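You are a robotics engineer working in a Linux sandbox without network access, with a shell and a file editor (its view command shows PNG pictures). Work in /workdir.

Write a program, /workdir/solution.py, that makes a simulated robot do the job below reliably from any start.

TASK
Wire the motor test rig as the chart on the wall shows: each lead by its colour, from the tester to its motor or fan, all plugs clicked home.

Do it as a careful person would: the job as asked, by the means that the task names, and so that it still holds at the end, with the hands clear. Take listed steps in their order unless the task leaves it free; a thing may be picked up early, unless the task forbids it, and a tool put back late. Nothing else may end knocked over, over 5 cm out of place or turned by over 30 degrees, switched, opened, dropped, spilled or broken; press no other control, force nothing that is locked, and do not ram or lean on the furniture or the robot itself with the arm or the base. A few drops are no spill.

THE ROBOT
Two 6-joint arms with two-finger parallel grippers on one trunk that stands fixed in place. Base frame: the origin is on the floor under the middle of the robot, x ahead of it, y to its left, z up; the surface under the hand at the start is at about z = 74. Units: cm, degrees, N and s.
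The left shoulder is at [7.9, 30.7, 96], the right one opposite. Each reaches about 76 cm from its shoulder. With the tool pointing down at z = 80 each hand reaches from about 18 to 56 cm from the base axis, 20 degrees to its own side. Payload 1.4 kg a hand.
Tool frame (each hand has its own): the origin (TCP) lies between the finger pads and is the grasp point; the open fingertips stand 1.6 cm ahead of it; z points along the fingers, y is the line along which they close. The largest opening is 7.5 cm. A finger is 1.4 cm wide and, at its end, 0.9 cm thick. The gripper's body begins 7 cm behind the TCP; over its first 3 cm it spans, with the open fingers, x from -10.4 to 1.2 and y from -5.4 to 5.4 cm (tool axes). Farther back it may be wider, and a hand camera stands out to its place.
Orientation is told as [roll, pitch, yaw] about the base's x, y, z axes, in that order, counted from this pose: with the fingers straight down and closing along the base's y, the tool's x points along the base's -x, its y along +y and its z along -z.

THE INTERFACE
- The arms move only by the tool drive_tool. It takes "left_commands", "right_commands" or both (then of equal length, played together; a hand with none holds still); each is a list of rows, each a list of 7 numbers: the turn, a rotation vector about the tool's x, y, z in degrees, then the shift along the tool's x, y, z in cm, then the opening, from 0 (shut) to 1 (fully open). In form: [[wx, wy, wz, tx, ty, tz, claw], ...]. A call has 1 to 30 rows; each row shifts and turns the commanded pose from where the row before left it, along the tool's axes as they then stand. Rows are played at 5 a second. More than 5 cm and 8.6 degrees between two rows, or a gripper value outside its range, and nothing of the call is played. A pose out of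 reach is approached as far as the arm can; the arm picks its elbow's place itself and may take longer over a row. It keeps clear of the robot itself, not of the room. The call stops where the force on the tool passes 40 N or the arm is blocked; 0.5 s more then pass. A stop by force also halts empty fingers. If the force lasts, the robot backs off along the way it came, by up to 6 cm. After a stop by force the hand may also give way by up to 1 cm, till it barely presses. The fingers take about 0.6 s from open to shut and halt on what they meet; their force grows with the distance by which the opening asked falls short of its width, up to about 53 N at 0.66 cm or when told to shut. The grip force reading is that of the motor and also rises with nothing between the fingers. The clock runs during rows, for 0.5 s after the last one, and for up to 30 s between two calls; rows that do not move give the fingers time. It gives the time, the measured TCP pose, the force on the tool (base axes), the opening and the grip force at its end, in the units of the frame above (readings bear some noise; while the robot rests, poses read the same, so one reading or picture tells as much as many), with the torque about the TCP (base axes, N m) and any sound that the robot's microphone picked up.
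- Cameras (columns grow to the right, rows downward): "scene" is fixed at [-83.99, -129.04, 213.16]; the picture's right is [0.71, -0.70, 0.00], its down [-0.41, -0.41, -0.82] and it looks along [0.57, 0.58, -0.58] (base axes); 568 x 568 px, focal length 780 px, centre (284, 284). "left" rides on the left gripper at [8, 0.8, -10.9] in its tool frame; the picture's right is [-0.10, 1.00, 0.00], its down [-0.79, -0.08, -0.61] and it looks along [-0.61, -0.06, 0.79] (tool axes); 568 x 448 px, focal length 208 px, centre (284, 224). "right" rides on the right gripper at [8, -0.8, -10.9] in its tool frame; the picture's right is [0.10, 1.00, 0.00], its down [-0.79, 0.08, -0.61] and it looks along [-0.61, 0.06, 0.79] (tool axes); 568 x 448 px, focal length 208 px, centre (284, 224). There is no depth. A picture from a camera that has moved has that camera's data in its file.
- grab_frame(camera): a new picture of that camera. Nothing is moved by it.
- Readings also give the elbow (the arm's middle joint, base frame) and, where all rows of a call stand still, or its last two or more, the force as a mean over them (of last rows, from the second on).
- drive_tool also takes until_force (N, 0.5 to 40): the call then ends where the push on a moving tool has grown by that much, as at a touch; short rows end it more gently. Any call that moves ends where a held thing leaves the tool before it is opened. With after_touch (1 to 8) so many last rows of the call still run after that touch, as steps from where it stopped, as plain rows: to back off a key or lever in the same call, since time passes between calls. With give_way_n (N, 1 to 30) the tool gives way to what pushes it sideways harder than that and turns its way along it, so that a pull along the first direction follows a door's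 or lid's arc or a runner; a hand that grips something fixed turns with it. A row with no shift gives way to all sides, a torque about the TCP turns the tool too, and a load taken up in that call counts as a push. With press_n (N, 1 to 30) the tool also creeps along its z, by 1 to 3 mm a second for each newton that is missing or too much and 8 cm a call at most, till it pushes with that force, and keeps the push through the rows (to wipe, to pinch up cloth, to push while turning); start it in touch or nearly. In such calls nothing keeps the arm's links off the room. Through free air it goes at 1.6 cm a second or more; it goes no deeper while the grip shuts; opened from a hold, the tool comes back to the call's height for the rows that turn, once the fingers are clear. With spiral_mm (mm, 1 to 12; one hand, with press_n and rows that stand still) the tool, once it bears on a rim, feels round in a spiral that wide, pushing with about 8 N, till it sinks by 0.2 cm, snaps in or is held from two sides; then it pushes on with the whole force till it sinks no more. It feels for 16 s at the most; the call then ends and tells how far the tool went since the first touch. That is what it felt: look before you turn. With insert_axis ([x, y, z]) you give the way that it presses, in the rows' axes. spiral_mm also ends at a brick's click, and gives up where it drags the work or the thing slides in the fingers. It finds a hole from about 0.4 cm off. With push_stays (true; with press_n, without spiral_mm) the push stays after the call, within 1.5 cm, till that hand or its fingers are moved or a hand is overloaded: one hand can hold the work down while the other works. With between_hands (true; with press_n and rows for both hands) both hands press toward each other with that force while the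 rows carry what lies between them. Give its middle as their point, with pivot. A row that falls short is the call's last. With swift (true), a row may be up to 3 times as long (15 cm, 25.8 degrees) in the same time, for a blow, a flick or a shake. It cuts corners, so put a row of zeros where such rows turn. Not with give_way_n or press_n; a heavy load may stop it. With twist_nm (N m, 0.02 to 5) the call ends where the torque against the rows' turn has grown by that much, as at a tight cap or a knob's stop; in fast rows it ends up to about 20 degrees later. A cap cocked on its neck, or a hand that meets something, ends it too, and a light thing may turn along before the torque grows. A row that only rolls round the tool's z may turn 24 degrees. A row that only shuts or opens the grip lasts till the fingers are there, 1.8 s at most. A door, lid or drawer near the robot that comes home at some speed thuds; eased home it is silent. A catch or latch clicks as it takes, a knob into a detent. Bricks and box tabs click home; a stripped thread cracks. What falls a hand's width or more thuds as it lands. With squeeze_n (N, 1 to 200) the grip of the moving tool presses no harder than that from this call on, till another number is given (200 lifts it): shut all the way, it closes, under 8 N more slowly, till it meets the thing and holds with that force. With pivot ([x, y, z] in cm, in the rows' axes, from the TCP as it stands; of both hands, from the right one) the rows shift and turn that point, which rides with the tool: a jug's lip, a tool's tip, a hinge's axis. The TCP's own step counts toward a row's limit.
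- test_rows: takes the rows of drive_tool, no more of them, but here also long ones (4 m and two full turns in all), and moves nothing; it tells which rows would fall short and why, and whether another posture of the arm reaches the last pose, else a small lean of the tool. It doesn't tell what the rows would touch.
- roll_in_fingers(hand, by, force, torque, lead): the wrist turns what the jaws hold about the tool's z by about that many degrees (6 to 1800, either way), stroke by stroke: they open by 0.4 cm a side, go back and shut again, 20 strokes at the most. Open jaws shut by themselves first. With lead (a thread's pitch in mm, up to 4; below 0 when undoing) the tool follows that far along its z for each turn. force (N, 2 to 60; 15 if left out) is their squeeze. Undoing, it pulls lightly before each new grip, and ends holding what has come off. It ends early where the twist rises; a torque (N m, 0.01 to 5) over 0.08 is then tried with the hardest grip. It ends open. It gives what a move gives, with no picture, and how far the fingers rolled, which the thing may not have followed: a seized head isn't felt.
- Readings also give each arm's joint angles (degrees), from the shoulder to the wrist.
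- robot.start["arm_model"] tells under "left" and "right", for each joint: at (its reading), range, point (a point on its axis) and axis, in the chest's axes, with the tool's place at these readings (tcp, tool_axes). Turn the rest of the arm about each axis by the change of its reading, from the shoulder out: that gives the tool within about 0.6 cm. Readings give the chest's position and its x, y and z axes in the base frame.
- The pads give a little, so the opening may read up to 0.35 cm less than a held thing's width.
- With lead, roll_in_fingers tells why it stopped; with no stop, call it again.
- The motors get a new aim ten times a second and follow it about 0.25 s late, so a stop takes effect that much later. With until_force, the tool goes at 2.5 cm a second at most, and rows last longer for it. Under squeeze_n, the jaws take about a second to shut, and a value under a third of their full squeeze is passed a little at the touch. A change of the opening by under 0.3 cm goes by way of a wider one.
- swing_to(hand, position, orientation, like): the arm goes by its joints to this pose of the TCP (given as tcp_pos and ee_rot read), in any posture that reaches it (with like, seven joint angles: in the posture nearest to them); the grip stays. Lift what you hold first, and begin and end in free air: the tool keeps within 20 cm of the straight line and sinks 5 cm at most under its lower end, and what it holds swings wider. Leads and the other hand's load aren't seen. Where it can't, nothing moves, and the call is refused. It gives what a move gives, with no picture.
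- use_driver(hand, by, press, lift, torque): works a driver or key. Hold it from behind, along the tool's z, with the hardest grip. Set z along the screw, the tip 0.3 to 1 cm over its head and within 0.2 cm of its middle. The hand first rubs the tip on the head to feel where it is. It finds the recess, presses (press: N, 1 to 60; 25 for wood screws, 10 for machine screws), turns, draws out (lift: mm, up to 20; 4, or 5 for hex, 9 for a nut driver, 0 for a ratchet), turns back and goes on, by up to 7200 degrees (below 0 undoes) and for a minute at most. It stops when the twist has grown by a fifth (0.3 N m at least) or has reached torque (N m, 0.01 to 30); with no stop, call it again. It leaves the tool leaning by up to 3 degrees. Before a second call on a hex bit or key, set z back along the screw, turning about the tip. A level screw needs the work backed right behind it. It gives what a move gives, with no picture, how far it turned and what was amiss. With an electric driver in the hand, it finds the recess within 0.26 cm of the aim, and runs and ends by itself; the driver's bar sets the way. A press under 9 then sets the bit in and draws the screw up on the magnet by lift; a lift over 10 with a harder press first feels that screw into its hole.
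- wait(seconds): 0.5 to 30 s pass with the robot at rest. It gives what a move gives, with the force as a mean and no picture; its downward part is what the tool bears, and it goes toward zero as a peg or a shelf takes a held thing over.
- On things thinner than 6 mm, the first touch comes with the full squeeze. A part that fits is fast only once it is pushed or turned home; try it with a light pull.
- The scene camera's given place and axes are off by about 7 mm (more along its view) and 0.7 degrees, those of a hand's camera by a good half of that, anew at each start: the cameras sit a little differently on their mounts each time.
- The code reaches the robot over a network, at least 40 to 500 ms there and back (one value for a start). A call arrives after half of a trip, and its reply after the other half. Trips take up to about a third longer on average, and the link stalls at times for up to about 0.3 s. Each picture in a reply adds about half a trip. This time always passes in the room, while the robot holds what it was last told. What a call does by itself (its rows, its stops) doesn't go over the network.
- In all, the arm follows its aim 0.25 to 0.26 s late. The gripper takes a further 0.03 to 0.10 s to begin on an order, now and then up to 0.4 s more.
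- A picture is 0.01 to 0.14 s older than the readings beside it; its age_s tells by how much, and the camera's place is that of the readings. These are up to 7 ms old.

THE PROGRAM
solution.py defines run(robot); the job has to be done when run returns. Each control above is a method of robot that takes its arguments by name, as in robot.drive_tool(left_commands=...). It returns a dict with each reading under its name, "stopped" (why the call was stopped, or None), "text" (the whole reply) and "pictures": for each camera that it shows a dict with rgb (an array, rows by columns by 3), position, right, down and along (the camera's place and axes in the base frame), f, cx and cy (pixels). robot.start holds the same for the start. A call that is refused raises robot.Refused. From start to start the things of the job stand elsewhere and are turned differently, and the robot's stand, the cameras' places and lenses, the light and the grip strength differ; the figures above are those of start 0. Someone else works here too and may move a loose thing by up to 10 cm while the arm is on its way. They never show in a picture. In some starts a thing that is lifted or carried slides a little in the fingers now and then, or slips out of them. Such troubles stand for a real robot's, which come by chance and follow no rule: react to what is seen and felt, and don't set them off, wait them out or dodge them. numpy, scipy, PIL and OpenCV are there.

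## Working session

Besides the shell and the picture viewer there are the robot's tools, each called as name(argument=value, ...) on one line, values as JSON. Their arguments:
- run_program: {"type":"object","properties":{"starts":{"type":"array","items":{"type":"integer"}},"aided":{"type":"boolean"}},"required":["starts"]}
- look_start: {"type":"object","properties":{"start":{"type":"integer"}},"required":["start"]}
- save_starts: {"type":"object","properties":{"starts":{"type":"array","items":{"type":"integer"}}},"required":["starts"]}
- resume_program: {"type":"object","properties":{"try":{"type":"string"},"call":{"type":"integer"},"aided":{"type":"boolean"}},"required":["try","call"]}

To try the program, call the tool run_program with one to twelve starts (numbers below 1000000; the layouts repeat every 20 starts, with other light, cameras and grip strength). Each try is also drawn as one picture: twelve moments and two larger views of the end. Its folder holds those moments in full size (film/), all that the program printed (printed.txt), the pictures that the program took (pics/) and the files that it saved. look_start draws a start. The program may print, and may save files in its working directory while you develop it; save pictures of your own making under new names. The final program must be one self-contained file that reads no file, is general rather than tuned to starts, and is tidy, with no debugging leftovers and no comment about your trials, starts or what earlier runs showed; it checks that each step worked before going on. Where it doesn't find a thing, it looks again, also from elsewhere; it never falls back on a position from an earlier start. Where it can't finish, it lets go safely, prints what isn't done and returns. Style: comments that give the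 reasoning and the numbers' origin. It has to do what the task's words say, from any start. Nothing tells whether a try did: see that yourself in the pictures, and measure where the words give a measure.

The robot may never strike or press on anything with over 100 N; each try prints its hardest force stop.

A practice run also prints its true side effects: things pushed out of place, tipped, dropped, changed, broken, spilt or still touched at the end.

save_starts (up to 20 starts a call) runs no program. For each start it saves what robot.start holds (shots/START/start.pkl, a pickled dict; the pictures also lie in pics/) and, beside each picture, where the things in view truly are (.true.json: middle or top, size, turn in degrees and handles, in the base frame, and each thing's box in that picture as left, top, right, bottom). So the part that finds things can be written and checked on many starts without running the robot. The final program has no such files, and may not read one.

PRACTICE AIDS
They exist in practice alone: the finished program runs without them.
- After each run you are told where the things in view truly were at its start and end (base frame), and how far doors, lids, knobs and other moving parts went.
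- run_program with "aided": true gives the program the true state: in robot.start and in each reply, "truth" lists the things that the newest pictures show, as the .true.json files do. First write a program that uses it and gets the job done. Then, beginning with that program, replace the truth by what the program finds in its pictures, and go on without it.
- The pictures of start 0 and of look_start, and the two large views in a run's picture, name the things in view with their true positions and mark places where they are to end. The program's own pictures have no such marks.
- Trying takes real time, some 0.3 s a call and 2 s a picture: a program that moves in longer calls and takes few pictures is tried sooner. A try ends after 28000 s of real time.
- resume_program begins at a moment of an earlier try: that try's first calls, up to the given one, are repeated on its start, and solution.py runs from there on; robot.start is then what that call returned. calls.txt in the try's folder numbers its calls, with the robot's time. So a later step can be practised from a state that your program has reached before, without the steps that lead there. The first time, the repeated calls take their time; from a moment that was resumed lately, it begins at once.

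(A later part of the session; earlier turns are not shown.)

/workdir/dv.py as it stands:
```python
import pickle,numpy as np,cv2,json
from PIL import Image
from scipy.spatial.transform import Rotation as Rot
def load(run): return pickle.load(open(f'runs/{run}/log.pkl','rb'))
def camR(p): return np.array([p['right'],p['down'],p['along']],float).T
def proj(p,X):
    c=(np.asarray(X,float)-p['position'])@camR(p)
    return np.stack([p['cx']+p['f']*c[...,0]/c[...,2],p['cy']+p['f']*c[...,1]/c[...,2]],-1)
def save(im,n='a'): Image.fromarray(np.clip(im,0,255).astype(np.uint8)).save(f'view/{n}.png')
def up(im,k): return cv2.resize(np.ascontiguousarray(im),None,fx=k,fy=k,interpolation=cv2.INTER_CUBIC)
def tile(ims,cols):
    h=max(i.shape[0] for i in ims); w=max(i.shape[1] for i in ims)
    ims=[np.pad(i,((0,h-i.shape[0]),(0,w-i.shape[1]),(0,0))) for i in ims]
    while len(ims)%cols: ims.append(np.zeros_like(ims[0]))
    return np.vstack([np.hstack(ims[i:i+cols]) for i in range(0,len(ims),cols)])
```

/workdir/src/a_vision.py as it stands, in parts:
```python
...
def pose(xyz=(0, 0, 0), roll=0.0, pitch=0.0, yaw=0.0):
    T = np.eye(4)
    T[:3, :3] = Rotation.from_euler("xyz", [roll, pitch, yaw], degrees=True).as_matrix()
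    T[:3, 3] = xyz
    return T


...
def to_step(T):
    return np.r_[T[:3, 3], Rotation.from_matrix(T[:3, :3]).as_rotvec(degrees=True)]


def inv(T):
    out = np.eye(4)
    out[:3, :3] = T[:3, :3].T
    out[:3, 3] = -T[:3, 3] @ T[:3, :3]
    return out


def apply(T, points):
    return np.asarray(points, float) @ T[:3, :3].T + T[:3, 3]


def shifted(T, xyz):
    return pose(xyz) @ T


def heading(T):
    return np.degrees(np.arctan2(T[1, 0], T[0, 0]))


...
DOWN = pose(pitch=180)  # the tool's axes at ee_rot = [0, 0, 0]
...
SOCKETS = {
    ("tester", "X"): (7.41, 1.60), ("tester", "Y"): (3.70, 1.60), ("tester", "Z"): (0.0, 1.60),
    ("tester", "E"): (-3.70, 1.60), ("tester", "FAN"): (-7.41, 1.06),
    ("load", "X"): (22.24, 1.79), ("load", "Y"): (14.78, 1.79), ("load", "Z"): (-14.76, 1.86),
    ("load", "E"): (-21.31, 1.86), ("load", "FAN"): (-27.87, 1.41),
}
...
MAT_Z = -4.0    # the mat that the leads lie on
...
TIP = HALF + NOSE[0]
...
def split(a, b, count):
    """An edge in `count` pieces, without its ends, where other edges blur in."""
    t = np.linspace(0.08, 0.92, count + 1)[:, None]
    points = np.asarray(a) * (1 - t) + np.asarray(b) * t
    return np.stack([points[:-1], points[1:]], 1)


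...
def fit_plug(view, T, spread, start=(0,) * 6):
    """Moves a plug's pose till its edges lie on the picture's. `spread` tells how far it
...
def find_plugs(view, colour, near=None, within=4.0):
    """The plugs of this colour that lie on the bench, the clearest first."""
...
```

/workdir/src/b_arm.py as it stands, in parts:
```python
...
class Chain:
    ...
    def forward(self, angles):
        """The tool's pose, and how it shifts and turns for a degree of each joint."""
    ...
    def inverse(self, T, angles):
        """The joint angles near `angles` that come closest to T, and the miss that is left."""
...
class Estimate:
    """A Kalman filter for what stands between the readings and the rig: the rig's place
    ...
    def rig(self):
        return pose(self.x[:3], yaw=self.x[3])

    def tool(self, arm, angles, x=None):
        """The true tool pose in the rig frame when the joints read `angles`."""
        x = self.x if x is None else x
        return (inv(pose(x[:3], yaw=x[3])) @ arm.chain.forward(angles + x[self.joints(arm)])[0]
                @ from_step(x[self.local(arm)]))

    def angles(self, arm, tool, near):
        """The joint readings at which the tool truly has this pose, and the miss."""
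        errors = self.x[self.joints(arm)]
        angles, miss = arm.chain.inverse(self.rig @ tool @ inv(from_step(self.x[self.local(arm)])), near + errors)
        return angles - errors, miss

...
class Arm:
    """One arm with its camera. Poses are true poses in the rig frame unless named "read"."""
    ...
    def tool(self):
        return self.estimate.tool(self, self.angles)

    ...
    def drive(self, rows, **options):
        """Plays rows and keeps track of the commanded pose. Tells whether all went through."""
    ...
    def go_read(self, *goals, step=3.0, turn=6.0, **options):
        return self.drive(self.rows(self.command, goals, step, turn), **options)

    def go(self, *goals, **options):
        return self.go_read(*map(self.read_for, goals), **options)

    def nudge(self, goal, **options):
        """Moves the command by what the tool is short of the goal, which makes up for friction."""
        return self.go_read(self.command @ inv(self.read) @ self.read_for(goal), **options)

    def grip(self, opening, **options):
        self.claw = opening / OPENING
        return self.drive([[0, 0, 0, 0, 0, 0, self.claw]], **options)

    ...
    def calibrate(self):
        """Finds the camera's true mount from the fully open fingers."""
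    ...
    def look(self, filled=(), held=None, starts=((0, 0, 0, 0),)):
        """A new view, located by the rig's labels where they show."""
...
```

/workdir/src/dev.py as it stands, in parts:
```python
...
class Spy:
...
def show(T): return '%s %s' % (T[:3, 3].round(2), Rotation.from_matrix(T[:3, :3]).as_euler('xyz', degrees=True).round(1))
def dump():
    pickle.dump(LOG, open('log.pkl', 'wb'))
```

View /workdir/view/a.png

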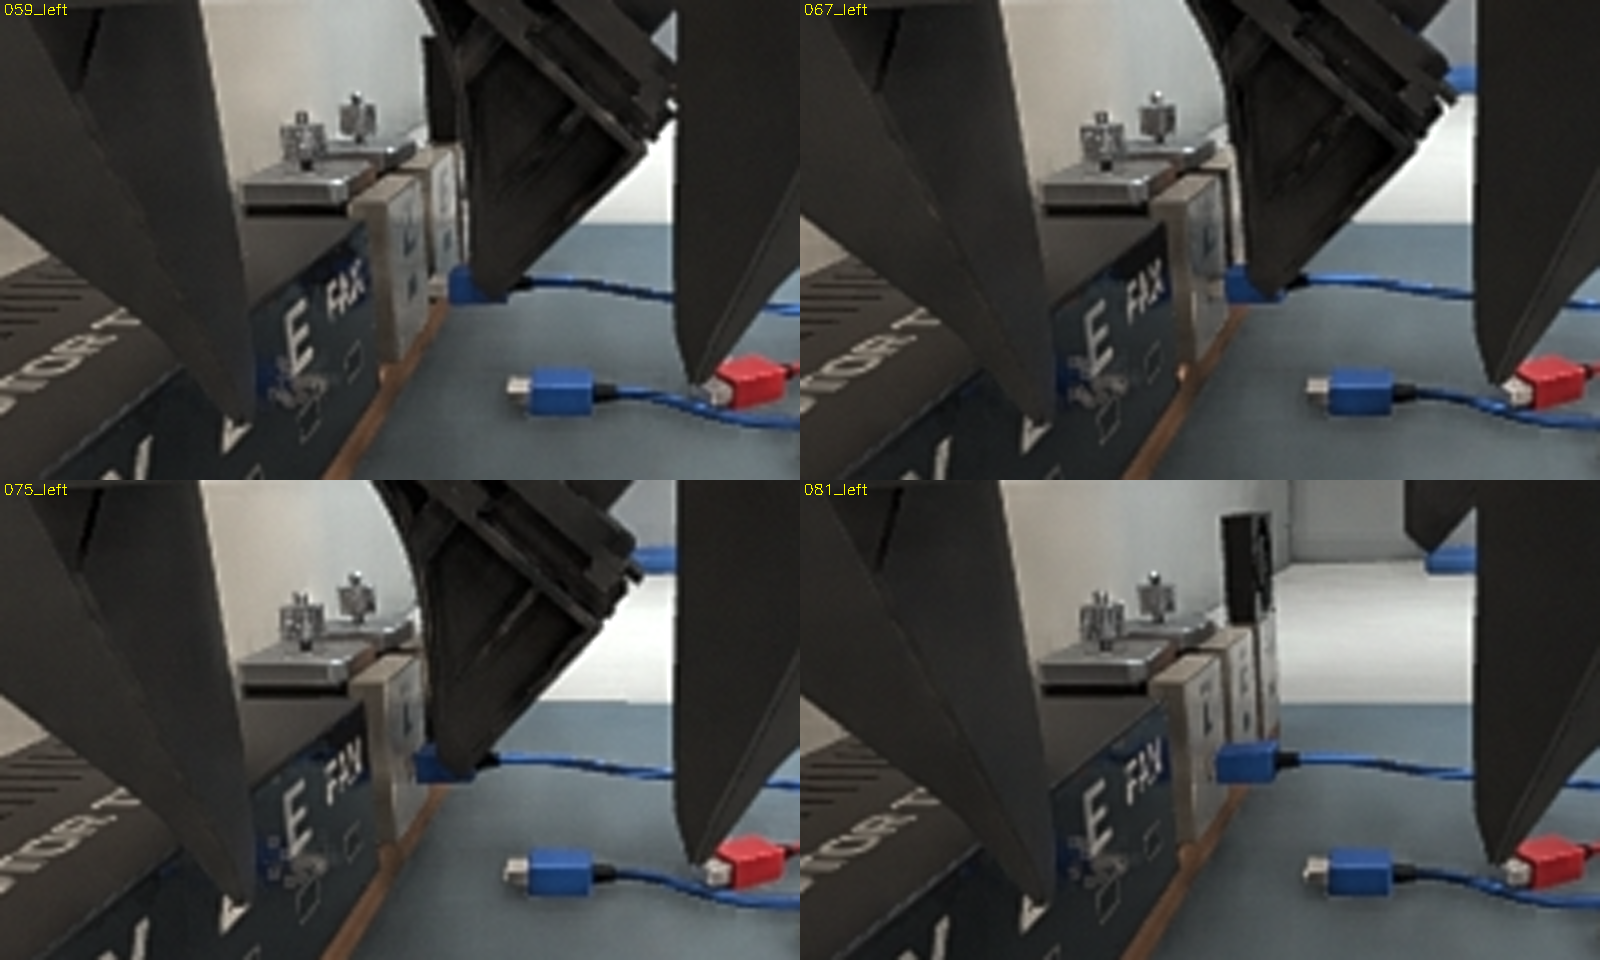

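```bash
cd /workdir && cat > exp4.py <<'E'
import copy
def tp(robot,est,colour,near):
    c=[(np.linalg.norm(apply(inv(est.rig),t['centre'])-near),t) for t in robot.truth if t['name']==colour+' plug']
    if not c: return ''
    t=min(c,key=lambda a:a[0])[1]
    return 'TRUE %s yaw %.0f tilt %s'%(t['centre'],t['yaw']+90-est.x[3],t.get('tilt'))
def run(robot):
    robot=Spy(robot)
    try: main(robot)
    finally: dump()
K=np.array([200,200,200,18,14,10.])
def pushing(a,goal,point,force):
    q,_=a.estimate.angles(a,goal,a.angles); T,J=a.chain.forward(q)
    F=a.estimate.rig[:3,:3]@force
    tau=J[:3].T@F/100*180/np.pi+J[3:].T@np.cross(T[:3,:3]@point,F)/100
    return a.chain.forward(q+np.degrees(tau/K))[0]
def main(robot):
    est=Estimate(); L,R=Arm(robot,'left',est),Arm(robot,'right',est)
    L.go_read(pose((27,46,100))@DOWN)
    a=R
    a.go_read(pose((32,-14,96),pitch=-10)@DOWN); print(a.calibrate())
    a.go_read(pose((33,-12,95),pitch=-30)@DOWN)
    a.look(starts=[(dx,0,0,w) for w in (0,-8,8) for dx in (0,-4,4)]); print(est.x)
    a.go(pose((-15,-12,12),pitch=-10)@DOWN); v=a.look()
    P={c:find_plugs(v,c) for c in ('blue','red')}
    GR=pose((-1.8,0,1.0),pitch=-50)@DOWN
    filled=[]
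    for c,p,s,mode,off in (('blue',P['blue'][0],('load','Z'),'own',(0,0)),('blue',P['blue'][1],('tester','Z'),'spiral',(0,0)),('red',P['red'][0],('load','E'),'own',(.2,0)),('red',P['red'][1],('tester','FAN'),'spiral',(0,.3))):
        a.grip(3.4)
        flat=lambda T:pose((*T[:2,3],MAT_Z+.6),yaw=heading(T))
        a.go(shifted(flat(p.T)@GR,(0,0,8)),shifted(flat(p.T)@GR,(0,0,5)))
        v=a.look(filled); p=find_plugs(v,c,p.place)[0]; T=p.T; print('plug',show(p.T),round(p.score,2),tp(robot,est,c,p.place))
        for h in (1.5,0):
            a.nudge(shifted(flat(T)@GR,(0,0,h)),step=1)
            v=a.look(filled)
            T,fit=fit_plug(v,T,[.2,.2,.3,1,.3,3]); print('open',show(T),round(fit,2),show(GR@inv(a.tool)@T))
        held0=inv(a.tool)@T
        a.grip(0); print('width',a.width,a.reply['right_grasp_force'],a.force)
        e=GR@inv(a.tool)@pose(T[:3,3],yaw=heading(T)); held0=inv(GR)@pose((e[0,3],0,e[2,3]),pitch=to_step(e)[4])
        a.go(shifted(a.tool,(0,0,5)))
        held=held0
        goal=lambda d:pose((-TIP-d,SOCKETS[s][0]+off[0],off[1]))@inv(held)
        def see(tag,keep=True):
            nonlocal held
            x,Pm=est.x.copy(),est.P.copy()
            v=a.look(filled,held); tool=v.cam@inv(a.mount); T,fit=fit_plug(v,tool@held0,[.05,.1,.2,1,.3,1])
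            if keep: held=inv(tool)@T
            else: est.x,est.P=x,Pm
            print(tag,v.located,'tip',apply(T,(TIP,0,0))-(0,SOCKETS[s][0],0),'read',apply(a.tool@held,(TIP,0,0))-(0,SOCKETS[s][0],0),show(T)[-18:],round(fit,2),'held',show(GR@inv(tool)@T),'F',a.force,tp(robot,est,c,T[:3,3]))
        for d in (3,1,.4):
            see('go'); (a.go if d==3 else a.nudge)(goal(d))
        see('near')
        tip=apply(held,(TIP,0,0))
        if mode=='own':
            for d,F in ((0,0),(-.2,2),(-.4,5),(-.6,10),(-.8,15),(-.9,20),(-1,25),(-1.1,30)):
                a.go_read(pushing(a,goal(d),tip,(F,0,0)),step=.5,turn=1.5); see('push %s %s'%(d,F),False)
                if 'click' in a.reply['text']: break
        else:
            a.drive([[0,0,0,0,0,0,0]]*3,press_n=20,spiral_mm=4,insert_axis=(inv(a.tool)[:3,0]).tolist()); see('spiral',False); a.command=a.read
        a.go(goal(-.8)); see('relaxed',False)
        a.grip(2.4); a.go(shifted(a.tool,(-1.5,0,3)),shifted(a.tool,(-6,0,8))); filled.append(s)
        v=a.look(filled); print(tp(robot,est,c,(0,SOCKETS[s][0],0)))
E
cat src/a_vision.py src/b_arm.py src/dev.py exp4.py > solution.py
```

```text
(no output)
```

run_program(starts=[1], aided=true)

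```text
start 1: the program crashed; ended at 102 s after 108 calls; force stops 0; side effects: none; picture: runs/008_start1/film.png
truly, at the start (base frame, cm): red lead middle [28.4, -16.9, 74.3]; red plug middle [35.8, -8.8, 74.6], turned -57.0 degrees; red plug middle [38.7, -13.2, 74.6], turned -57.0 degrees; green lead middle [33.8, 22.2, 74.4]; green plug middle [42.7, 28.9, 74.6], turned -63.0 degrees; green plug middle [44.1, 24.6, 74.6], turned -66.0 degrees; blue lead middle [35.1, -15.3, 74.5]; blue plug middle [45.2, -11.8, 74.6], turned -84.0 degrees; blue plug middle [45.7, -16.9, 74.6], turned -84.0 degrees; yellow lead middle [34.4, 16.2, 74.4]; yellow plug middle [44.9, 19.4, 74.6], turned -84.0 degrees; yellow plug middle [45.3, 14.3, 74.6], turned -87.0 degrees; white lead middle [31.6, -5.4, 74.3]; white plug middle [38.6, 3.0, 74.6], turned -54.0 degrees; white plug middle [41.7, -1.2, 74.6], turned -54.0 degrees
truly, at the end (base frame, cm): red lead middle [30.2, -19.1, 74.3]; red plug middle [36.2, -8.6, 74.6], turned -56.0 degrees; red plug middle [42.9, -21.5, 74.6], turned -87.0 degrees; green lead middle [33.8, 22.2, 74.4]; green plug middle [42.7, 28.9, 74.6], turned -63.0 degrees; green plug middle [44.1, 24.6, 74.6], turned -66.0 degrees; blue lead middle [41.5, -5.4, 76.4]; blue plug middle [49.7, -13.3, 78.0], turned -96.0 degrees; blue plug middle [49.7, 1.2, 78.0], turned -88.0 degrees; yellow lead middle [34.4, 16.2, 74.4]; yellow plug middle [44.9, 19.4, 74.6], turned -84.0 degrees; yellow plug middle [45.3, 14.3, 74.6], turned -87.0 degrees; white lead middle [31.6, -5.4, 74.3]; white plug middle [38.6, 3.0, 74.6], turned -54.0 degrees; white plug middle [41.7, -1.2, 74.6], turned -54.0 degrees
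8] ] [ 0.2  0.1 -0.5] 0.48 held [-0.11  0.05 -0.23] [ 0.1 -0.2 -0. ] F [-9.3  0.1 -2.2] TRUE [49.3, -20.0, 78.1] yaw -0 tilt 87
   #94 look r NOT LOCATED tool [ -2.56 -21.42   1.58] [  0.4 -49.7  -1. ] corr [-0.02  0.03 -0.08] [-0.1  0.1  0.1]
push -0.8 15 False tip [ 1.03 -0.1   0.33] read [ 1.04 -0.09  0.31] ] [ 0.4  0.1 -0.7] 0.49 held [-0.11  0.05 -0.24] [ 0.1 -0.3 -0. ] F [-12.8  -0.8  -4.6] TRUE [49.5, -20.0, 78.1] yaw -0 tilt 87
   #96 look r NOT LOCATED tool [ -2.29 -21.45   1.69] [  0.3 -49.6  -1. ] corr [-0.03 -0.   -0.07] [-0.1  0.   0.1]
push -0.9 20 False tip [ 1.3  -0.15  0.43] read [ 1.3  -0.13  0.41] ] [ 0.3  0.2 -1. ] 0.5 held [-0.11  0.05 -0.24] [ 0.1 -0.2 -0.2] F [-8.4  1.4 -6.4] TRUE [49.7, -20.0, 78.1] yaw -0 tilt 87
   #98 look r NOT LOCATED tool [ -2.16 -21.47   1.79] [  0.3 -49.6  -1. ] corr [-0.01  0.03 -0.09] [-0.   0.   0.1]
push -1 25 False tip [ 1.42 -0.16  0.55] read [ 1.43 -0.14  0.51] ] [ 0.3  0.2 -0.9] 0.46 held [-0.11  0.05 -0.22] [ 0.1 -0.2 -0.2] F [-13.2   0.5  -7.2] TRUE [49.7, -20.0, 78.1] yaw -0 tilt 86
   #100 look r NOT LOCATED tool [ -2.02 -21.51   1.93] [  0.2 -49.4  -1.1] corr [-0.04  0.   -0.07] [-0.   0.   0.1]
push -1.1 30 False tip [ 1.56 -0.21  0.66] read [ 1.57 -0.2   0.64] ] [ 0.4  0.4 -1. ] 0.48 held [-0.11  0.05 -0.24] [ 0.2 -0.3 -0. ] F [-30.3  -2.7  -9. ] TRUE [49.6, -20.0, 78.1] yaw -0 tilt 86
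   #102 look r ok tool [ -9.1  -22.79  -1.57] [ -4.  -33.7   4.2] corr [ 0.37 -0.23  0.33] [ 0.  -0.2 -0.6]
relaxed True tip [-6.   -1.46 -3.77] read [-6.39 -1.18 -4.16] ] [-3.4 16.   0.8] 0.5 held [-0.11  0.05 -0.26] [ 0.1 -0.2 -0.3] F [ 1.4 -0.4 11.5] TRUE [42.9, -21.5, 74.9] yaw 2 tilt 73
   #105 look r ok tool [-23.21 -24.52   6.13] [-5.8 -6.8  8.5] corr [ 0.06 -0.04  0.01] [-0.2 -0.  -0.6]
TRUE [42.9, -21.5, 74.6] yaw 3 tilt 90
   #108 look r ok tool [-25.94 -13.6    2.76] [  9.8 -26.5  30.7] corr [-0.04 -0.31 -0.06] [-0.9 -0.1  0.2]
Traceback (most recent call last):
  File "solution.py", line 819, in run
    try: main(robot)
         ~~~~^^^^^^^
  File "solution.py", line 842, in main
    v=a.look(filled); p=find_plugs(v,c,p.place)[0]; T=p.T; print('plug',show(p.T),round(p.score,2),tp(robot,est,c,p.place))
                        ~~~~~~~~~~~~~~~~~~~~~~~^^^
IndexError: list index out of range
```

```bash
cd /workdir && grep -v " look " runs/008_start1/printed.txt | cut -c1-330
```

```text
True
[52.15  0.95 78.05 -0.8   0.    0.    0.    0.    0.    0.    0.    0.    0.    0.    0.    0.    0.02  0.22  0.31 -0.97  0.42 -0.14  0.01 -0.    0.01 -0.   -0.03 -0.  ]
plug [ -5.49 -12.97  -3.59] [ 0.7 -2.9  5. ] 0.32 TRUE [45.2, -11.8, 74.6] yaw 6 tilt 90
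open [ -5.34 -12.93  -3.55] [ 0.5 -2.8  5.4] 0.61 [ 0.14  0.28 -1.61] [ 0.9 -2.9  0.3]
open [ -5.43 -12.96  -3.5 ] [ 0.7 -2.6  5. ] 0.49 [-0.03  0.16 -0.09] [ 0.9 -2.6 -0.1]
width 1.47 59.5 [-0.3  0.3  0.5]
go True tip [-3.73  2.04  1.2 ] read [-3.73  2.04  1.2 ] ] [ 0.1 -0.   5.3] 0.44 held [-0.06  0.04 -0.15] [ 0.   0.2 -0. ] F [ 1.2  1.1 -2.3] TRUE [45.1, -11.7, 79.3] yaw 5 tilt 90
go True tip [-3.15  0.28 -0.05] read [-3.15  0.28 -0.05] ] [-0.3  0.3  0.5] 0.5 held [-0.07  0.05 -0.13] [-0.3  0.1 -0.1] F [0.8 0.9 1.5] TRUE [45.6, -13.3, 78.0] yaw -0 tilt 90
go True tip [-0.92 -0.04  0.05] read [-0.92 -0.04  0.05] ] [-0.3 -0.2  0.3] 0.47 held [-0.05  0.05 -0.18] [-0.6  0.3  0.4] F [-1.8 -0.8  0.6] TRUE [47.8, -13.6, 78.2] yaw -0 tilt 91
near True tip [-0.47  0.05 -0.01] read [-0.47  0.05 -0.01] ] [ 0.2  0.3 -0. ] 0.46 held [-0.06  0.04 -0.17] [-0.3  0.4  0.4] F [-1.5 -1.3  0.2] TRUE [48.3, -13.5, 78.1] yaw -1 tilt 90
push 0 0 True tip [-0.13 -0.07 -0.15] read [-0.15  0.05 -0.17] ] [-0.2  0.1 -0.4] 0.46 held [-0.06  0.04 -0.18] [-0.6  0.3  0.2] F [-0.1  0.1  1.7] TRUE [48.6, -13.6, 78.0] yaw -1 tilt 91
push -0.2 2 True tip [0.32 0.   0.16] read [0.35 0.01 0.21] ] [ 0.3 -0.6 -0.2] 0.44 held [-0.06  0.04 -0.2 ] [-0.2  0.4  0.3] F [-1.4 -1.2 -0.6] TRUE [49.1, -13.5, 78.3] yaw -1 tilt 91
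push -0.4 5 True tip [0.33 0.01 0.12] read [ 0.42 -0.04  0.2 ] ] [-0.4 -0.  -0.1] 0.45 held [-0.06  0.04 -0.19] [-0.6  0.4  0.3] F [-4.1  0.2  1.7] TRUE [49.1, -13.5, 78.3] yaw -1 tilt 91
push -0.6 10 True tip [ 0.48 -0.01 -0.04] read [ 0.73 -0.07  0.06] ] [ 0.3  0.5 -0.2] 0.43 held [-0.07  0.05 -0.12] [-0.2  0.3  0. ] F [-11.3  -2.9  -0.3] TRUE [49.3, -13.5, 78.0] yaw -0 tilt 89
push -0.8 15 True tip [ 0.88 -0.01 -0.08] read [ 1.02 -0.08  0.21] ] [ 0.   0.3 -0.5] 0.44 held [-0.06  0.05 -0.17] [-0.3  0.4  0.2] F [-11.7  -0.6  -3.9] TRUE [49.4, -13.5, 78.0] yaw -0 tilt 89
push -0.9 20 False tip [ 1.35 -0.12  0.34] read [ 1.36 -0.12  0.36] ] [ 0.3  0.2 -0.4] 0.42 held [-0.06  0.05 -0.2 ] [-0.7  0.5  0.3] F [-10.5  -0.4  -9.8] TRUE [49.7, -13.5, 78.0] yaw -0 tilt 89
   #37 heard: snap
push -1 25 False tip [ 1.6  -0.16  0.42] read [ 1.61 -0.15  0.42] ] [ 0.5  0.1 -0.8] 0.41 held [-0.06  0.04 -0.18] [-0.4  0.4  0. ] F [-17.4   1.5  -8.3] TRUE [49.8, -13.5, 78.0] yaw -0 tilt 88
push -1.1 30 False tip [ 1.69 -0.22  0.53] read [ 1.71 -0.21  0.52] ] [ 0.3  0.1 -1.2] 0.38 held [-0.07  0.04 -0.16] [-0.6  0.4 -0.2] F [-24.4  -0.9  -8.6] TRUE [49.8, -13.5, 78.1] yaw -0 tilt 88
relaxed True tip [ 0.98  0.01 -0.  ] read [ 0.87  0.26 -0.08] ] [ 1.1 -0.5 -0.4] 0.45 held [-0.08  0.04 -0.11] [-0.2  0.  -0. ] F [ 2.8 -0.4 -0.8] TRUE [49.7, -13.5, 78.0] yaw -0 tilt 90
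TRUE [49.7, -13.5, 78.0] yaw -0 tilt 90
plug [ -4.98 -18.14  -3.58] [-0.8 -2.5  8.1] 0.33 TRUE [45.7, -16.9, 74.6] yaw 6 tilt 90
open [ -4.96 -18.16  -3.53] [ 0.  -2.7  6.9] 0.55 [ 0.13 -0.12 -1.48] [ 0.  -2.8 -1.1]
open [ -5.06 -18.18  -3.49] [-0.2 -2.7  7.3] 0.57 [-0.16 -0.07 -0.21] [-0.5 -2.8 -0.2]
width 1.45 58.8 [-0.1  0.5 -0.9]
go True tip [ -3.31 -17.88   1.56] read [ -3.31 -17.88   1.56] .56] [0.3 0.1 7.4] 0.6 held [-0.23  0.06 -0.2 ] [ 0.  -0.1 -0. ] F [-0.4  0.2 -2.3] TRUE [45.7, -16.9, 79.6] yaw 6 tilt 89
go True tip [-3.06 -0.24 -0.37] read [-3.06 -0.24 -0.37] ] [-0.6  0.2 -0. ] 0.54 held [-0.23  0.06 -0.19] [ 0.1 -0.2 -0.3] F [-2.2 -2.5  0.5] TRUE [45.8, 0.9, 77.7] yaw -1 tilt 89
go True tip [-0.98 -0.01  0.11] read [-0.98 -0.01  0.11] ] [-0.4 -0.2 -0.3] 0.48 held [-0.22  0.04 -0.18] [-0.3 -0.2 -0.3] F [-3.7 -3.2  1.8] TRUE [47.8, 1.2, 78.1] yaw -1 tilt 89
near True tip [-0.48 -0.01 -0.2 ] read [-0.48 -0.01 -0.2 ] ] [-0.3  0.3  0.3] 0.26 held [-0.23 -0.01 -0.26] [-0.7  0.1 -0.1] F [-3.1 -2.9  1.5] TRUE [48.4, 1.3, 77.9] yaw -1 tilt 89
   #62 the right tool went since the first touch: [0.52, -0.04, 0.04] | heard: snap | stopped in row 3 (right hand): it sank and bears again, or is held from two sides; the commanded pose is now the measured one
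spiral True tip [ 0.88  0.1  -0.04] read [ 0.89 -0.14 -0.12] ] [-0.5  1.5  0.8] 0.44 held [-0.22  0.06 -0.2 ] [ 0.4 -0.2  0.1] F [-5.5 -2.8  3. ] TRUE [49.7, 1.2, 78.1] yaw -0 tilt 88
relaxed True tip [ 0.89  0.06 -0.01] read [ 0.87 -0.11 -0.07] ] [-0.5 -0.3  0.2] 0.39 held [-0.23  0.04 -0.18] [-0.4 -0.2 -0.2] F [-1.6  1.3  3.7] TRUE [49.7, 1.2, 78.0] yaw -0 tilt 90
TRUE [49.7, 1.2, 78.0] yaw 2 tilt 90
plug [-12.04 -14.2   -3.79] [ 0.7 -0.4 32.7] 0.28 TRUE [38.7, -13.2, 74.6] yaw 33 tilt 90
open [-12.   -14.15  -3.7 ] [ 0.7 -0.7 32.8] 0.65 [ 0.11  0.09 -1.63] [ 0.8 -0.7  0.1]
open [-12.02 -14.17  -3.61] [ 0.6 -0.9 32.8] 0.56 [-0.1   0.04 -0.24] [ 0.7 -0.9  0. ]
width 1.45 58.9 [0.  0.4 0.6]
go True tip [-10.31   8.03   1.45] read [-10.31   8.03   1.45] ] [-0.2 -0.4 32.6] 0.44 held [-0.09  0.05 -0.25] [ 0.3 -0.3  0.3] F [ 0.3  0.3 -2.9] TRUE [38.8, -13.3, 79.6] yaw 33 tilt 90
go True tip [-2.84  0.35  0.32] read [-2.84  0.35  0.32] ] [-0.4 -0.7  0. ] 0.45 held [-0.1   0.05 -0.26] [-0.1 -0.4 -0.1] F [-2.7 -0.5  1.2] TRUE [46.0, -19.7, 78.4] yaw 1 tilt 90
go True tip [-0.93  0.11 -0.03] read [-0.93  0.11 -0.03] ] [-0.4 -0.1 -0.5] 0.51 held [-0.11  0.05 -0.26] [-0.6 -0.3 -0. ] F [-1.8 -1.2  1.2] TRUE [47.9, -19.9, 78.1] yaw -0 tilt 90
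near True tip [-0.46  0.23 -0.12] read [-0.46  0.23 -0.12] .11] [0.3 0.2 0.3] 0.46 held [-0.1   0.05 -0.27] [-0.5 -0.3  0.1] F [-1.6  0.3  0.7] TRUE [48.4, -19.8, 78.0] yaw 1 tilt 90
push 0 0 True tip [0.13 0.09 0.19] read [0.1  0.08 0.15] ] [ 0.5 -0.6 -0. ] 0.46 held [-0.09  0.04 -0.26] [ 0.  -0.4  0.2] F [-1.3 -0.3  0.8] TRUE [48.9, -19.9, 78.3] yaw 1 tilt 90
push -0.2 2 True tip [0.3  0.02 0.25] read [ 0.31 -0.02  0.25] ] [ 0.  -0.8 -0.2] 0.5 held [-0.1   0.05 -0.26] [-0.3 -0.3  0.3] F [-4.7 -0.6  0.7] TRUE [49.1, -20.0, 78.3] yaw -0 tilt 90
push -0.4 5 True tip [0.3  0.01 0.11] read [ 0.39 -0.06  0.18] ] [-0.1 -0.3 -0.4] 0.47 held [-0.11  0.05 -0.26] [-0.4 -0.4 -0.1] F [-4.8 -0.4  0.1] TRUE [49.1, -20.0, 78.2] yaw -0 tilt 90
push -0.6 10 True tip [ 0.6  -0.01  0.02] read [ 0.79 -0.09  0.18] ] [ 0.2  0.1 -0.5] 0.48 held [-0.11  0.05 -0.23] [ 0.1 -0.2 -0. ] F [-9.3  0.1 -2.2] TRUE [49.3, -20.0, 78.1] yaw -0 tilt 87
push -0.8 15 False tip [ 1.03 -0.1   0.33] read [ 1.04 -0.09  0.31] ] [ 0.4  0.1 -0.7] 0.49 held [-0.11  0.05 -0.24] [ 0.1 -0.3 -0. ] F [-12.8  -0.8  -4.6] TRUE [49.5, -20.0, 78.1] yaw -0 tilt 87
push -0.9 20 False tip [ 1.3  -0.15  0.43] read [ 1.3  -0.13  0.41] ] [ 0.3  0.2 -1. ] 0.5 held [-0.11  0.05 -0.24] [ 0.1 -0.2 -0.2] F [-8.4  1.4 -6.4] TRUE [49.7, -20.0, 78.1] yaw -0 tilt 87
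push -1 25 False tip [ 1.42 -0.16  0.55] read [ 1.43 -0.14  0.51] ] [ 0.3  0.2 -0.9] 0.46 held [-0.11  0.05 -0.22] [ 0.1 -0.2 -0.2] F [-13.2   0.5  -7.2] TRUE [49.7, -20.0, 78.1] yaw -0 tilt 86
push -1.1 30 False tip [ 1.56 -0.21  0.66] read [ 1.57 -0.2   0.64] ] [ 0.4  0.4 -1. ] 0.48 held [-0.11  0.05 -0.24] [ 0.2 -0.3 -0. ] F [-30.3  -2.7  -9. ] TRUE [49.6, -20.0, 78.1] yaw -0 tilt 86
relaxed True tip [-6.   -1.46 -3.77] read [-6.39 -1.18 -4.16] ] [-3.4 16.   0.8] 0.5 held [-0.11  0.05 -0.26] [ 0.1 -0.2 -0.3] F [ 1.4 -0.4 11.5] TRUE [42.9, -21.5, 74.9] yaw 2 tilt 73
TRUE [42.9, -21.5, 74.6] yaw 3 tilt 90
Traceback (most recent call last):
  File "solution.py", line 819, in run
    try: main(robot)
         ~~~~^^^^^^^
  File "solution.py", line 842, in main
    v=a.look(filled); p=find_plugs(v,c,p.place)[0]; T=p.T; print('plug',show(p.T),round(p.score,2),tp(robot,est,c,p.place))
                        ~~~~~~~~~~~~~~~~~~~~~~~^^^
IndexError: list index out of range
```

```bash
cd /workdir && python3 - <<'E'
from dv import *
np.set_printoptions(suppress=True,linewidth=200,precision=2)
L=load('008_start1')
for l in L:
    if l['n'] in (37,39,41,62,64,95,97,99,101):
        r=l['r']; print(l['n'],r['stopped'],r['t'],r['right_tcp_pos'],r['right_ee_rot'],r['right_wrist_force'],r['right_ft_torque'],[k for k in r if not k.startswith(('left','right','chest'))], len(l['kw']['right_commands']), np.sum(l['kw']['right_commands'],0))
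        if l['n'] in (37,62,99): print([x for x in r['text'].split('\n') if not x.startswith(('left','chest'))])
E
```

```text
37 None 33.9 [49.32, -13.57, 79.64] [2.1, -49.8, -3.9] [-17.4, 1.5, -8.3] [0.26, -0.32, 0.15] ['stopped', 'text', 't', 'heard', 'truth'] 4 [-0.03 -3.45  1.69 -1.83  0.28  0.42  0.  ]
['t: 33.9', 'right_tcp_pos: [49.32, -13.57, 79.64]', 'right_ee_rot: [2.1, -49.8, -3.9]', 'right_wrist_force: [-17.4, 1.5, -8.3]', 'right_ft_torque: [0.26, -0.32, 0.15]', 'right_width: 1.47', 'right_grasp_force: 58.6', 'right_joint angles: [26.3, 32.0, 0.0, 122.6, -21.0, 110.6, 20.3]', 'right_elbow: [20.35, -22.83, 118.4]', "right joints allow a turn about the tool's z of: [90.0, -140.0]", 'heard: snap']
39 None 35.6 [49.43, -13.58, 79.72] [2.0, -49.7, -4.0] [-24.4, -0.9, -8.6] [0.3, -0.62, 0.15] ['stopped', 'text', 't', 'truth'] 4 [-0.03 -3.43  1.73 -1.82  0.29  0.44  0.  ]
41 None 37.4 [48.58, -13.19, 79.1] [2.5, -50.0, -3.5] [2.8, -0.4, -0.8] [-0.02, 0.08, 0.03] ['stopped', 'text', 't', 'truth'] 4 [ 0.36 20.79 -9.81 10.62 -1.88 -2.65  0.  ]
62 stopped in row 3 (right hand): it sank and bears again, or is held from two sides; the commanded pose is now the measured one 60.2 [48.75, 1.37, 79.55] [-0.5, -47.9, -0.3] [-5.5, -2.8, 3.0] [-0.05, -0.17, -0.01] ['stopped', 'text', 't', 'the right tool went since the first touch', 'heard', 'stopped in row 3 (right hand)', 'truth'] 3 [0 0 0 0 0 0 0]
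['t: 60.2', 'right_tcp_pos: [48.75, 1.37, 79.55]', 'right_ee_rot: [-0.5, -47.9, -0.3]', 'right_wrist_force: [-5.5, -2.8, 3.0]', 'right_mean force: [-11.71, -2.09, 5.97]', 'right_ft_torque: [-0.05, -0.17, -0.01]', 'right_width: 1.45', 'right_grasp_force: 59.5', 'right_joint angles: [43.4, 45.6, 0.0, 93.9, 2.2, 121.2, 32.8]', 'right_elbow: [21.07, -15.61, 114.49]', "right joints allow a turn about the tool's z of: [80.0, -150.0]", 'the right tool went since the first touch: [0.52, -0.04, 0.04]', 'heard: snap', 'stopped in row 3 (right hand): it sank and bears again, or is held from two sides; the commanded pose is now the measured one']
64 None 61.4 [48.71, 1.41, 79.5] [1.0, -49.7, -1.8] [-1.6, 1.3, 3.7] [-0.03, 0.04, 0.06] ['stopped', 'text', 't', 'truth'] 1 [-0.72 -1.78  1.65  0.08  0.13 -0.11  0.  ]
95 None 88.8 [49.17, -20.04, 79.66] [0.8, -48.7, -2.7] [-8.4, 1.4, -6.4] [-0.01, 0.45, 0.03] ['stopped', 'text', 't', 'truth'] 5 [-0.14 -3.85  1.16 -2.    0.24  0.42  0.  ]
97 None 90.7 [49.28, -20.08, 79.79] [0.7, -48.7, -2.6] [-13.2, 0.5, -7.2] [-0.06, 0.14, 0.04] ['stopped', 'text', 't', 'truth'] 5 [-0.14 -3.85  1.18 -1.99  0.25  0.44  0.  ]
99 None 92.7 [49.44, -20.1, 79.91] [0.6, -48.5, -2.7] [-30.3, -2.7, -9.0] [0.34, -0.83, 0.12] ['stopped', 'text', 't', 'truth'] 5 [-0.13 -3.84  1.21 -1.98  0.25  0.46  0.  ]
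['t: 92.7', 'right_tcp_pos: [49.44, -20.1, 79.91]', 'right_ee_rot: [0.6, -48.5, -2.7]', 'right_wrist_force: [-30.3, -2.7, -9.0]', 'right_ft_torque: [0.34, -0.83, 0.12]', 'right_width: 1.45', 'right_grasp_force: 59.2', 'right_joint angles: [16.7, 28.4, 0.0, 127.7, -23.0, 103.8, 13.1]', 'right_elbow: [19.78, -25.9, 119.02]', "right joints allow a turn about the tool's z of: [100.0, -130.0]"]
101 None 95.1 [41.92, -21.25, 76.1] [-4.3, -32.7, 3.7] [1.4, -0.4, 11.5] [0.06, -0.2, -0.01] ['stopped', 'text', 't', 'truth'] 5 [ 0.9  23.14 -6.87 11.6  -1.59 -2.72  0.  ]
```

```bash
cd /workdir && cat > r1.py <<'E'
exec(open('src/a_vision.py').read()); exec(open('src/b_arm.py').read())
from dv import *
np.set_printoptions(suppress=True,linewidth=200,precision=1)
s=pickle.load(open('shots/1/start.pkl','rb'))
class Rb: start=s
a=Arm(Rb,'right',Estimate())
GR=pose((-1.8,0,1.0),pitch=-50)@DOWN
def ok(T):
    az=np.degrees(np.arctan2(T[1,3]+30,T[0,3]-6))
    q,m=a.chain.inverse(T,np.array([az,30,110,0,90,0.]))
    mar=np.minimum(q-a.chain.limits[:,0],a.chain.limits[:,1]-q)
    return m<.01,mar,q
for z,hs in ((74.6,(0,40,-40,80,-80)),(78,(0,10,-10))):
  for h in hs:
    print('heading',h,'z',z)
    for x in range(54,18,-4):
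        row=''
        for y in range(28,-44,-4):
            o,mar,q=ok(pose((x,y,z),yaw=h)@GR)
            row+=' .' if not o else ' #' if mar.min()>5 else ' %d'%(mar.argmin()+1)
        print(x,row)
import glob
for k in range(20):
    t=json.load(open(f'shots/{k}/pics/000_scene.true.json'))
    t=t if isinstance(t,list) else t.get('things',t)
    print(k,' '.join('%s(%.0f,%.0f,%.0f)'%(e['name'][0],*e['centre'][:2],e['yaw']+90) for e in t if 'plug' in e['name']))
E
python3 r1.py
```

```text
heading 0 z 74.6
54  . . . . # # # # # # # # # # # # # #
50  . . . # # # # # # # # # # # # # # #
46  . . . # # # # # # # # # # # # # # #
42  . . # # # # # # # # # # # # # # # #
38  . . # # # # # # # # # # # # # # # #
34  . . # # # # # # # # # # # 3 3 3 3 #
30  . # # # # # # # # # # # 3 3 3 3 3 3
26  . # # # # # # # # # # 3 3 3 4 4 3 3
22  . # # # # # # # # # # 3 3 4 3 3 . 3
heading 40 z 74.6
54  . . # # # # # # # # # # # # # # # #
50  . # # # # # # # # # # # # # # # # #
46  . # # # # # # # # # # # # # # # # #
42  # # # # # # # # # # # # # # # # # #
38  # # # # # # # # # # # # # # # # # #
34  # # # # # # # # # # # # # # # # # #
30  # # # # # # # # # # # 3 3 3 3 # # #
26  # # # # # # # # # # 3 3 3 3 3 # # #
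22  # # # # # # # # # 3 3 4 4 . 3 3 # 6
heading -40 z 74.6
54  . . . . . . . # # # # # # # # # # #
50  . . . . . . . # # # # # # # # # # #
46  . . . . . . # # # # # # # # # # # #
42  . . . . . . # # # # # # # # # # # #
38  . . . . . # # # # # # # # # # # # #
34  . . . . . 6 6 # # # # # # # # # # #
30  . . . . . 6 6 6 6 # # # # # # 3 3 3
26  . . . . . 6 6 6 6 6 6 # # # # 3 3 3
22  . . . . . 6 6 6 6 6 6 6 6 # 3 3 . 4
heading 80 z 74.6
54  . . . # # # # # # # # # # # # # # 4
50  . . # # # # # # # # # # # # # # # 6
46  . # # # # # # # # # # # # # # # # 6
42  # # # # # # # # # # # # # # # # 6 6
38  # # # # # # # # # # # # # # # # 6 6
34  # # # # # # # # # # # # # # # 6 6 6
30  # # # # # # # # # # # # # # # 6 6 6
26  # # # # # # # # # # # # # # 6 6 6 6
22  # # # # # # # # # 3 3 3 # # 6 6 6 6
heading -80 z 74.6
54  . . . . . . . . . . . . 4 # # # # #
50  . . . . . . . . . . . 6 6 # # # # #
46  . . . . . . . . . . 6 6 6 # # # # #
42  . . . . . . . . . 6 6 6 6 6 # # # #
38  . . . . . . . . 6 6 6 6 6 6 # # # #
34  . . . . . . . . 6 6 6 6 6 6 6 # # #
30  . . . . . . . 6 6 6 6 6 6 6 6 # # #
26  . . . . . . . 6 6 6 6 6 6 6 6 6 # #
22  . . . . . . 6 6 6 6 6 6 6 6 6 6 # #
heading 0 z 78
54  . . . . # # # # # # # # # # # # # #
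50  . . . # # # # # # # # # # # # # # #
46  . . . # # # # # # # # # # # # # # #
42  . . # # # # # # # # # # # # # # # #
38  . . # # # # # # # # # # # # # # # #
34  . . # # # # # # # # # # # 3 3 3 3 #
30  . . # # # # # # # # # # 3 3 3 3 3 3
26  . # # # # # # # # # # # 3 3 3 3 3 3
22  . . # # # # # # # # # # 3 3 2 2 3 3
heading 10 z 78
54  . . . # # # # # # # # # # # # # # #
50  . . # # # # # # # # # # # # # # # #
46  . . # # # # # # # # # # # # # # # #
42  . # # # # # # # # # # # # # # # # #
38  . # # # # # # # # # # # # # # # # #
34  . # # # # # # # # # # # # 3 3 3 # #
30  . # # # # # # # # # # 3 3 3 3 3 3 #
26  . # # # # # # # # # # 3 3 3 3 3 3 3
22  . # # # # # # # # # # 3 3 3 2 3 3 3
heading -10 z 78
54  . . . . # # # # # # # # # # # # # #
50  . . . . # # # # # # # # # # # # # #
46  . . . # # # # # # # # # # # # # # #
42  . . . # # # # # # # # # # # # # # #
38  . . . # # # # # # # # # # # # # # #
34  . . # # # # # # # # # # # # 3 3 3 #
30  . . # # # # # # # # # # # 3 3 3 3 3
26  . . # # # # # # # # # # 3 3 3 3 3 3
22  . . # # # # # # # # # # 3 3 3 2 3 3
0 r(38,-19,7) r(40,-25,6) g(37,14,-16) g(36,9,-16) b(38,-31,-30) b(36,-36,-29) y(46,3,11) y(47,-2,11) w(44,-9,-16) w(44,-13,-16)
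1 r(36,-9,33) r(39,-13,33) g(43,29,27) g(44,25,24) b(45,-12,6) b(46,-17,6) y(45,19,6) y(45,14,3) w(39,3,36) w(42,-1,36)
2 r(44,-9,4) r(45,-14,4) g(44,28,-28) g(42,23,-28) b(37,-11,8) b(38,-16,10) y(44,12,19) y(46,7,19) w(40,5,11) w(41,-0,11)
3 r(33,-16,32) r(35,-20,32) g(40,14,20) g(42,9,21) b(33,-32,1) b(33,-37,1) y(42,2,-19) y(39,-3,-17) w(35,-5,-5) w(34,-11,-5)
4 r(45,-10,19) r(47,-15,20) g(45,30,10) g(46,25,10) b(38,-16,8) b(38,-21,5) y(46,15,-30) y(44,10,-30) w(45,5,-27) w(43,0,-27)
5 r(36,-7,9) r(36,-12,8) g(26,17,-2) g(25,12,-1) b(41,-20,-21) b(40,-25,-23) y(42,18,-4) y(42,12,-4) w(41,8,-11) w(40,3,-11)
6 r(32,-4,8) r(32,-10,5) g(39,17,4) g(39,13,10) b(36,-27,12) b(37,-32,12) y(40,7,-23) y(38,2,-23) w(40,-4,-17) w(38,-9,-12)
7 r(40,-12,-7) r(39,-17,-7) g(39,25,15) g(41,20,15) b(32,-22,-27) b(30,-26,-27) y(35,10,-27) y(33,5,-27) w(38,1,3) w(38,-4,3)
8 r(37,-16,27) r(40,-20,32) g(34,6,20) g(35,1,20) b(36,-26,-7) b(35,-31,-4) y(45,10,14) y(46,4,14) w(47,-5,-15) w(46,-10,-15)
9 r(38,-7,22) r(40,-12,24) g(38,23,22) g(40,18,21) b(39,-21,-14) b(38,-26,-16) y(41,14,3) y(42,9,1) w(46,-8,4) w(46,-13,4)
10 r(37,-10,-35) r(34,-14,-38) g(38,24,-8) g(38,19,-8) b(41,-16,-13) b(40,-21,-13) y(38,15,-9) y(37,10,-9) w(40,0,17) w(41,-5,19)
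11 r(38,-10,0) r(38,-15,0) g(35,23,-12) g(34,18,-11) b(43,-20,2) b(43,-25,2) y(41,12,-21) y(39,7,-20) w(46,-3,-6) w(45,-8,-6)
12 r(40,-13,-22) r(38,-18,-22) g(38,23,-16) g(37,18,-16) b(35,-26,-38) b(32,-30,-38) y(41,8,8) y(42,2,7) w(42,-1,-4) w(42,-7,-4)
13 r(33,-17,20) r(35,-22,20) g(30,16,-22) g(28,12,-22) b(26,-29,-33) b(23,-33,-33) y(36,12,4) y(36,7,4) w(35,-2,11) w(36,-7,11)
14 r(47,-10,-9) r(46,-16,-9) g(43,30,9) g(44,25,9) b(42,-24,-7) y(40,12,9) y(41,7,9) w(44,2,-3) w(44,-3,-3)
15 r(41,-14,-36) r(38,-18,-36) g(38,24,5) g(39,19,5) b(34,-25,-21) b(32,-30,-21) y(33,8,11) y(32,2,7) w(38,-1,-22) w(37,-6,-21)
16 r(45,-8,-1) r(44,-12,-4) g(40,24,-24) g(38,19,-24) b(39,-16,-14) b(38,-21,-18) y(40,15,-10) y(39,10,-10) w(45,3,13) w(44,-3,13)
17 r(35,-9,18) r(37,-14,18) g(27,23,-5) g(26,18,-5) b(36,-24,16) b(37,-29,16) y(34,16,18) y(35,11,18) w(35,4,7) w(36,-1,7)
18 r(36,-0,-10) r(35,-5,-11) g(37,25,20) g(39,20,20) b(39,-11,-9) b(38,-16,-9) y(40,12,10) y(41,7,10) w(47,3,7) w(47,-2,7)
19 r(37,-6,6) r(38,-11,6) g(32,24,-9) g(31,19,-9) b(27,-12,-10) b(26,-17,-10) y(36,12,-31) y(33,7,-31) w(42,8,5) w(43,3,5)
```

```bash
cd /workdir && cat > exp5.py <<'E'
def run(robot):
    est=Estimate(); L,R=Arm(robot,'left',est),Arm(robot,'right',est)
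    L.go_read(pose((27,46,100))@DOWN)
    a=R
    a.go_read(pose((40,-15,88),pitch=-20)@DOWN)
    seen={}
    for pitch,back,h in ((-50,1.8,0),(-50,1.8,35),(-50,1.8,-35),(-15,.3,0)):
      for z in (0,8):
        print(pitch,h,z)
        for x in (38,34,30,26,22):
            row=''
            for y in range(8,-44,-8):
                G=pose((x,y,74.6+z),yaw=h)@pose((-back,0,1.0),pitch=pitch)@DOWN
                rows=a.rows(a.command,[shifted(G,(0,0,8-z)),G],step=50,turn=90)
                r=robot.test_rows(right_commands=rows)
                key=re.sub(r'-?[\d.]+','N',r['text'])
                if key not in seen: seen[key]=(len(seen),r['text'],{k:v for k,v in r.items() if k!='text'})
                row+=' %2d'%seen[key][0]
            print(x,row)
    for k in seen.values(): print(k)
E
cat src/a_vision.py src/b_arm.py exp5.py > solution.py
```

```text
(no output)
```

run_program(starts=[1], aided=true)

```text
start 1: the program ran to its end; ended at 22 s after 282 calls; force stops 0; side effects: none; picture: runs/009_start1/film.png
truly, at the start (base frame, cm): red lead middle [28.4, -16.9, 74.3]; red plug middle [35.8, -8.8, 74.6], turned -57.0 degrees; red plug middle [38.7, -13.2, 74.6], turned -57.0 degrees; green lead middle [33.8, 22.2, 74.4]; green plug middle [42.7, 28.9, 74.6], turned -63.0 degrees; green plug middle [44.1, 24.6, 74.6], turned -66.0 degrees; blue lead middle [35.1, -15.3, 74.5]; blue plug middle [45.2, -11.8, 74.6], turned -84.0 degrees; blue plug middle [45.7, -16.9, 74.6], turned -84.0 degrees; yellow lead middle [34.4, 16.2, 74.4]; yellow plug middle [44.9, 19.4, 74.6], turned -84.0 degrees; yellow plug middle [45.3, 14.3, 74.6], turned -87.0 degrees; white lead middle [31.6, -5.4, 74.3]; white plug middle [38.6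, 3.0, 74.6], turned -54.0 degrees; white plug middle [41.7, -1.2, 74.6], turned -54.0 degrees
truly, at the end (base frame, cm): red lead middle [28.4, -16.9, 74.3]; red plug middle [35.8, -8.8, 74.6], turned -57.0 degrees; red plug middle [38.7, -13.2, 74.6], turned -57.0 degrees; green lead middle [33.8, 22.2, 74.4]; green plug middle [42.7, 28.9, 74.6], turned -63.0 degrees; green plug middle [44.1, 24.6, 74.6], turned -66.0 degrees; blue lead middle [35.1, -15.3, 74.5]; blue plug middle [45.2, -11.8, 74.6], turned -84.0 degrees; blue plug middle [45.7, -16.9, 74.6], turned -84.0 degrees; yellow lead middle [34.4, 16.2, 74.4]; yellow plug middle [44.9, 19.4, 74.6], turned -84.0 degrees; yellow plug middle [45.3, 14.3, 74.6], turned -87.0 degrees; white lead middle [31.6, -5.4, 74.3]; white plug middle [38.6, 3.0, 74.6], turned -54.0 degrees; white plug middle [41.7, -1.2, 74.6], turned -54.0 degrees
tool turned by [0.0, 15.0, 0.0] degrees about the base axes)", {'stopped': None, 'right hand would fall short': "row 2 (row 2: the arm would meet the robot's body; short by 2.6 cm and 0.0 degrees; no clear posture reaches the last pose from here; it does with the tool turned by [0.0, 15.0, 0.0] degrees about the base axes)", 'truth': [{'name': 'red lead', 'centre': [28.4, -16.9, 74.3], 'corners': [[21.5, -19.8, 74.2], [23.3, -22.6, 74.2], [37.2, -14.1, 74.6], [34.4, -9.8, 74.6]], 'top_z': 74.6}, {'name': 'red plug', 'centre': [35.8, -8.8, 74.6], 'size': [1.6, 1.2, 3.9], 'yaw': -57.0, 'tilt': 90, 'foot_top_z': [74.0, 75.2]}, {'name': 'red plug', 'centre': [38.7, -13.2, 74.6], 'size': [1.6, 1.2, 3.9], 'yaw': -57.0, 'tilt': 90, 'foot_top_z': [74.0, 75.2]}, {'name': 'green lead', 'centre': [33.8, 22.2, 74.4], 'corners': [[26.9, 20.9, 74.2], [28.2, 17.5, 74.3], [42.5, 23.8, 74.6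], [41.1, 28.1, 74.6]], 'top_z': 74.6}, {'name': 'green plug', 'centre': [42.7, 28.9, 74.6], 'size': [1.6, 1.2, 3.9], 'yaw': -63.0, 'tilt': 90, 'foot_top_z': [74.0, 75.2]}, {'name': 'green plug', 'centre': [44.1, 24.6, 74.6], 'size': [1.6, 1.2, 3.9], 'yaw': -66.0, 'tilt': 90, 'foot_top_z': [74.0, 75.2]}, {'name': 'blue lead', 'centre': [35.1, -15.3, 74.5], 'corners': [[28.7, -13.6, 74.7], [29.5, -19.0, 74.6], [44.0, -17.1, 74.6], [43.5, -11.9, 74.6]], 'top_z': 74.8}, {'name': 'blue plug', 'centre': [45.2, -11.8, 74.6], 'size': [1.6, 1.2, 3.9], 'yaw': -84.0, 'tilt': 90, 'foot_top_z': [74.0, 75.2]}, {'name': 'blue plug', 'centre': [45.7, -16.9, 74.6], 'size': [1.6, 1.2, 3.9], 'yaw': -84.0, 'tilt': 90, 'foot_top_z': [74.0, 75.2]}, {'name': 'yellow lead', 'centre': [34.4, 16.2, 74.4], 'corners': [[27.1, 17.6, 74.6], [27.7, 13.6, 74.4], [43.5, 14.3, 74.6], [43.2, 19.3, 74.6]], 'top_z': 74.6}, {'name': 'yellow plug', 'centre': [44.9, 19.4, 74.6], 'size': [1.6, 1.2, 3.9], 'yaw': -84.0, 'tilt': 90, 'foot_top_z': [74.0, 75.2]}, {'name': 'yellow plug', 'centre': [45.3, 14.3, 74.6], 'size': [1.6, 1.2, 3.9], 'yaw': -87.0, 'tilt': 90, 'foot_top_z': [74.0, 75.2]}, {'name': 'white lead', 'centre': [31.6, -5.4, 74.3], 'corners': [[25.1, -7.8, 74.2], [26.8, -11.1, 74.2], [40.3, -2.2, 74.6], [37.2, 2.0, 74.6]], 'top_z': 74.6}, {'name': 'white plug', 'centre': [38.6, 3.0, 74.6], 'size': [1.6, 1.2, 3.9], 'yaw': -54.0, 'tilt': 90, 'foot_top_z': [74.0, 75.2]}, {'name': 'white plug', 'centre': [41.7, -1.2, 74.6], 'size': [1.6, 1.2, 3.9], 'yaw': -54.0, 'tilt': 90, 'foot_top_z': [74.0, 75.2]}], 'pictures': {}})
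```

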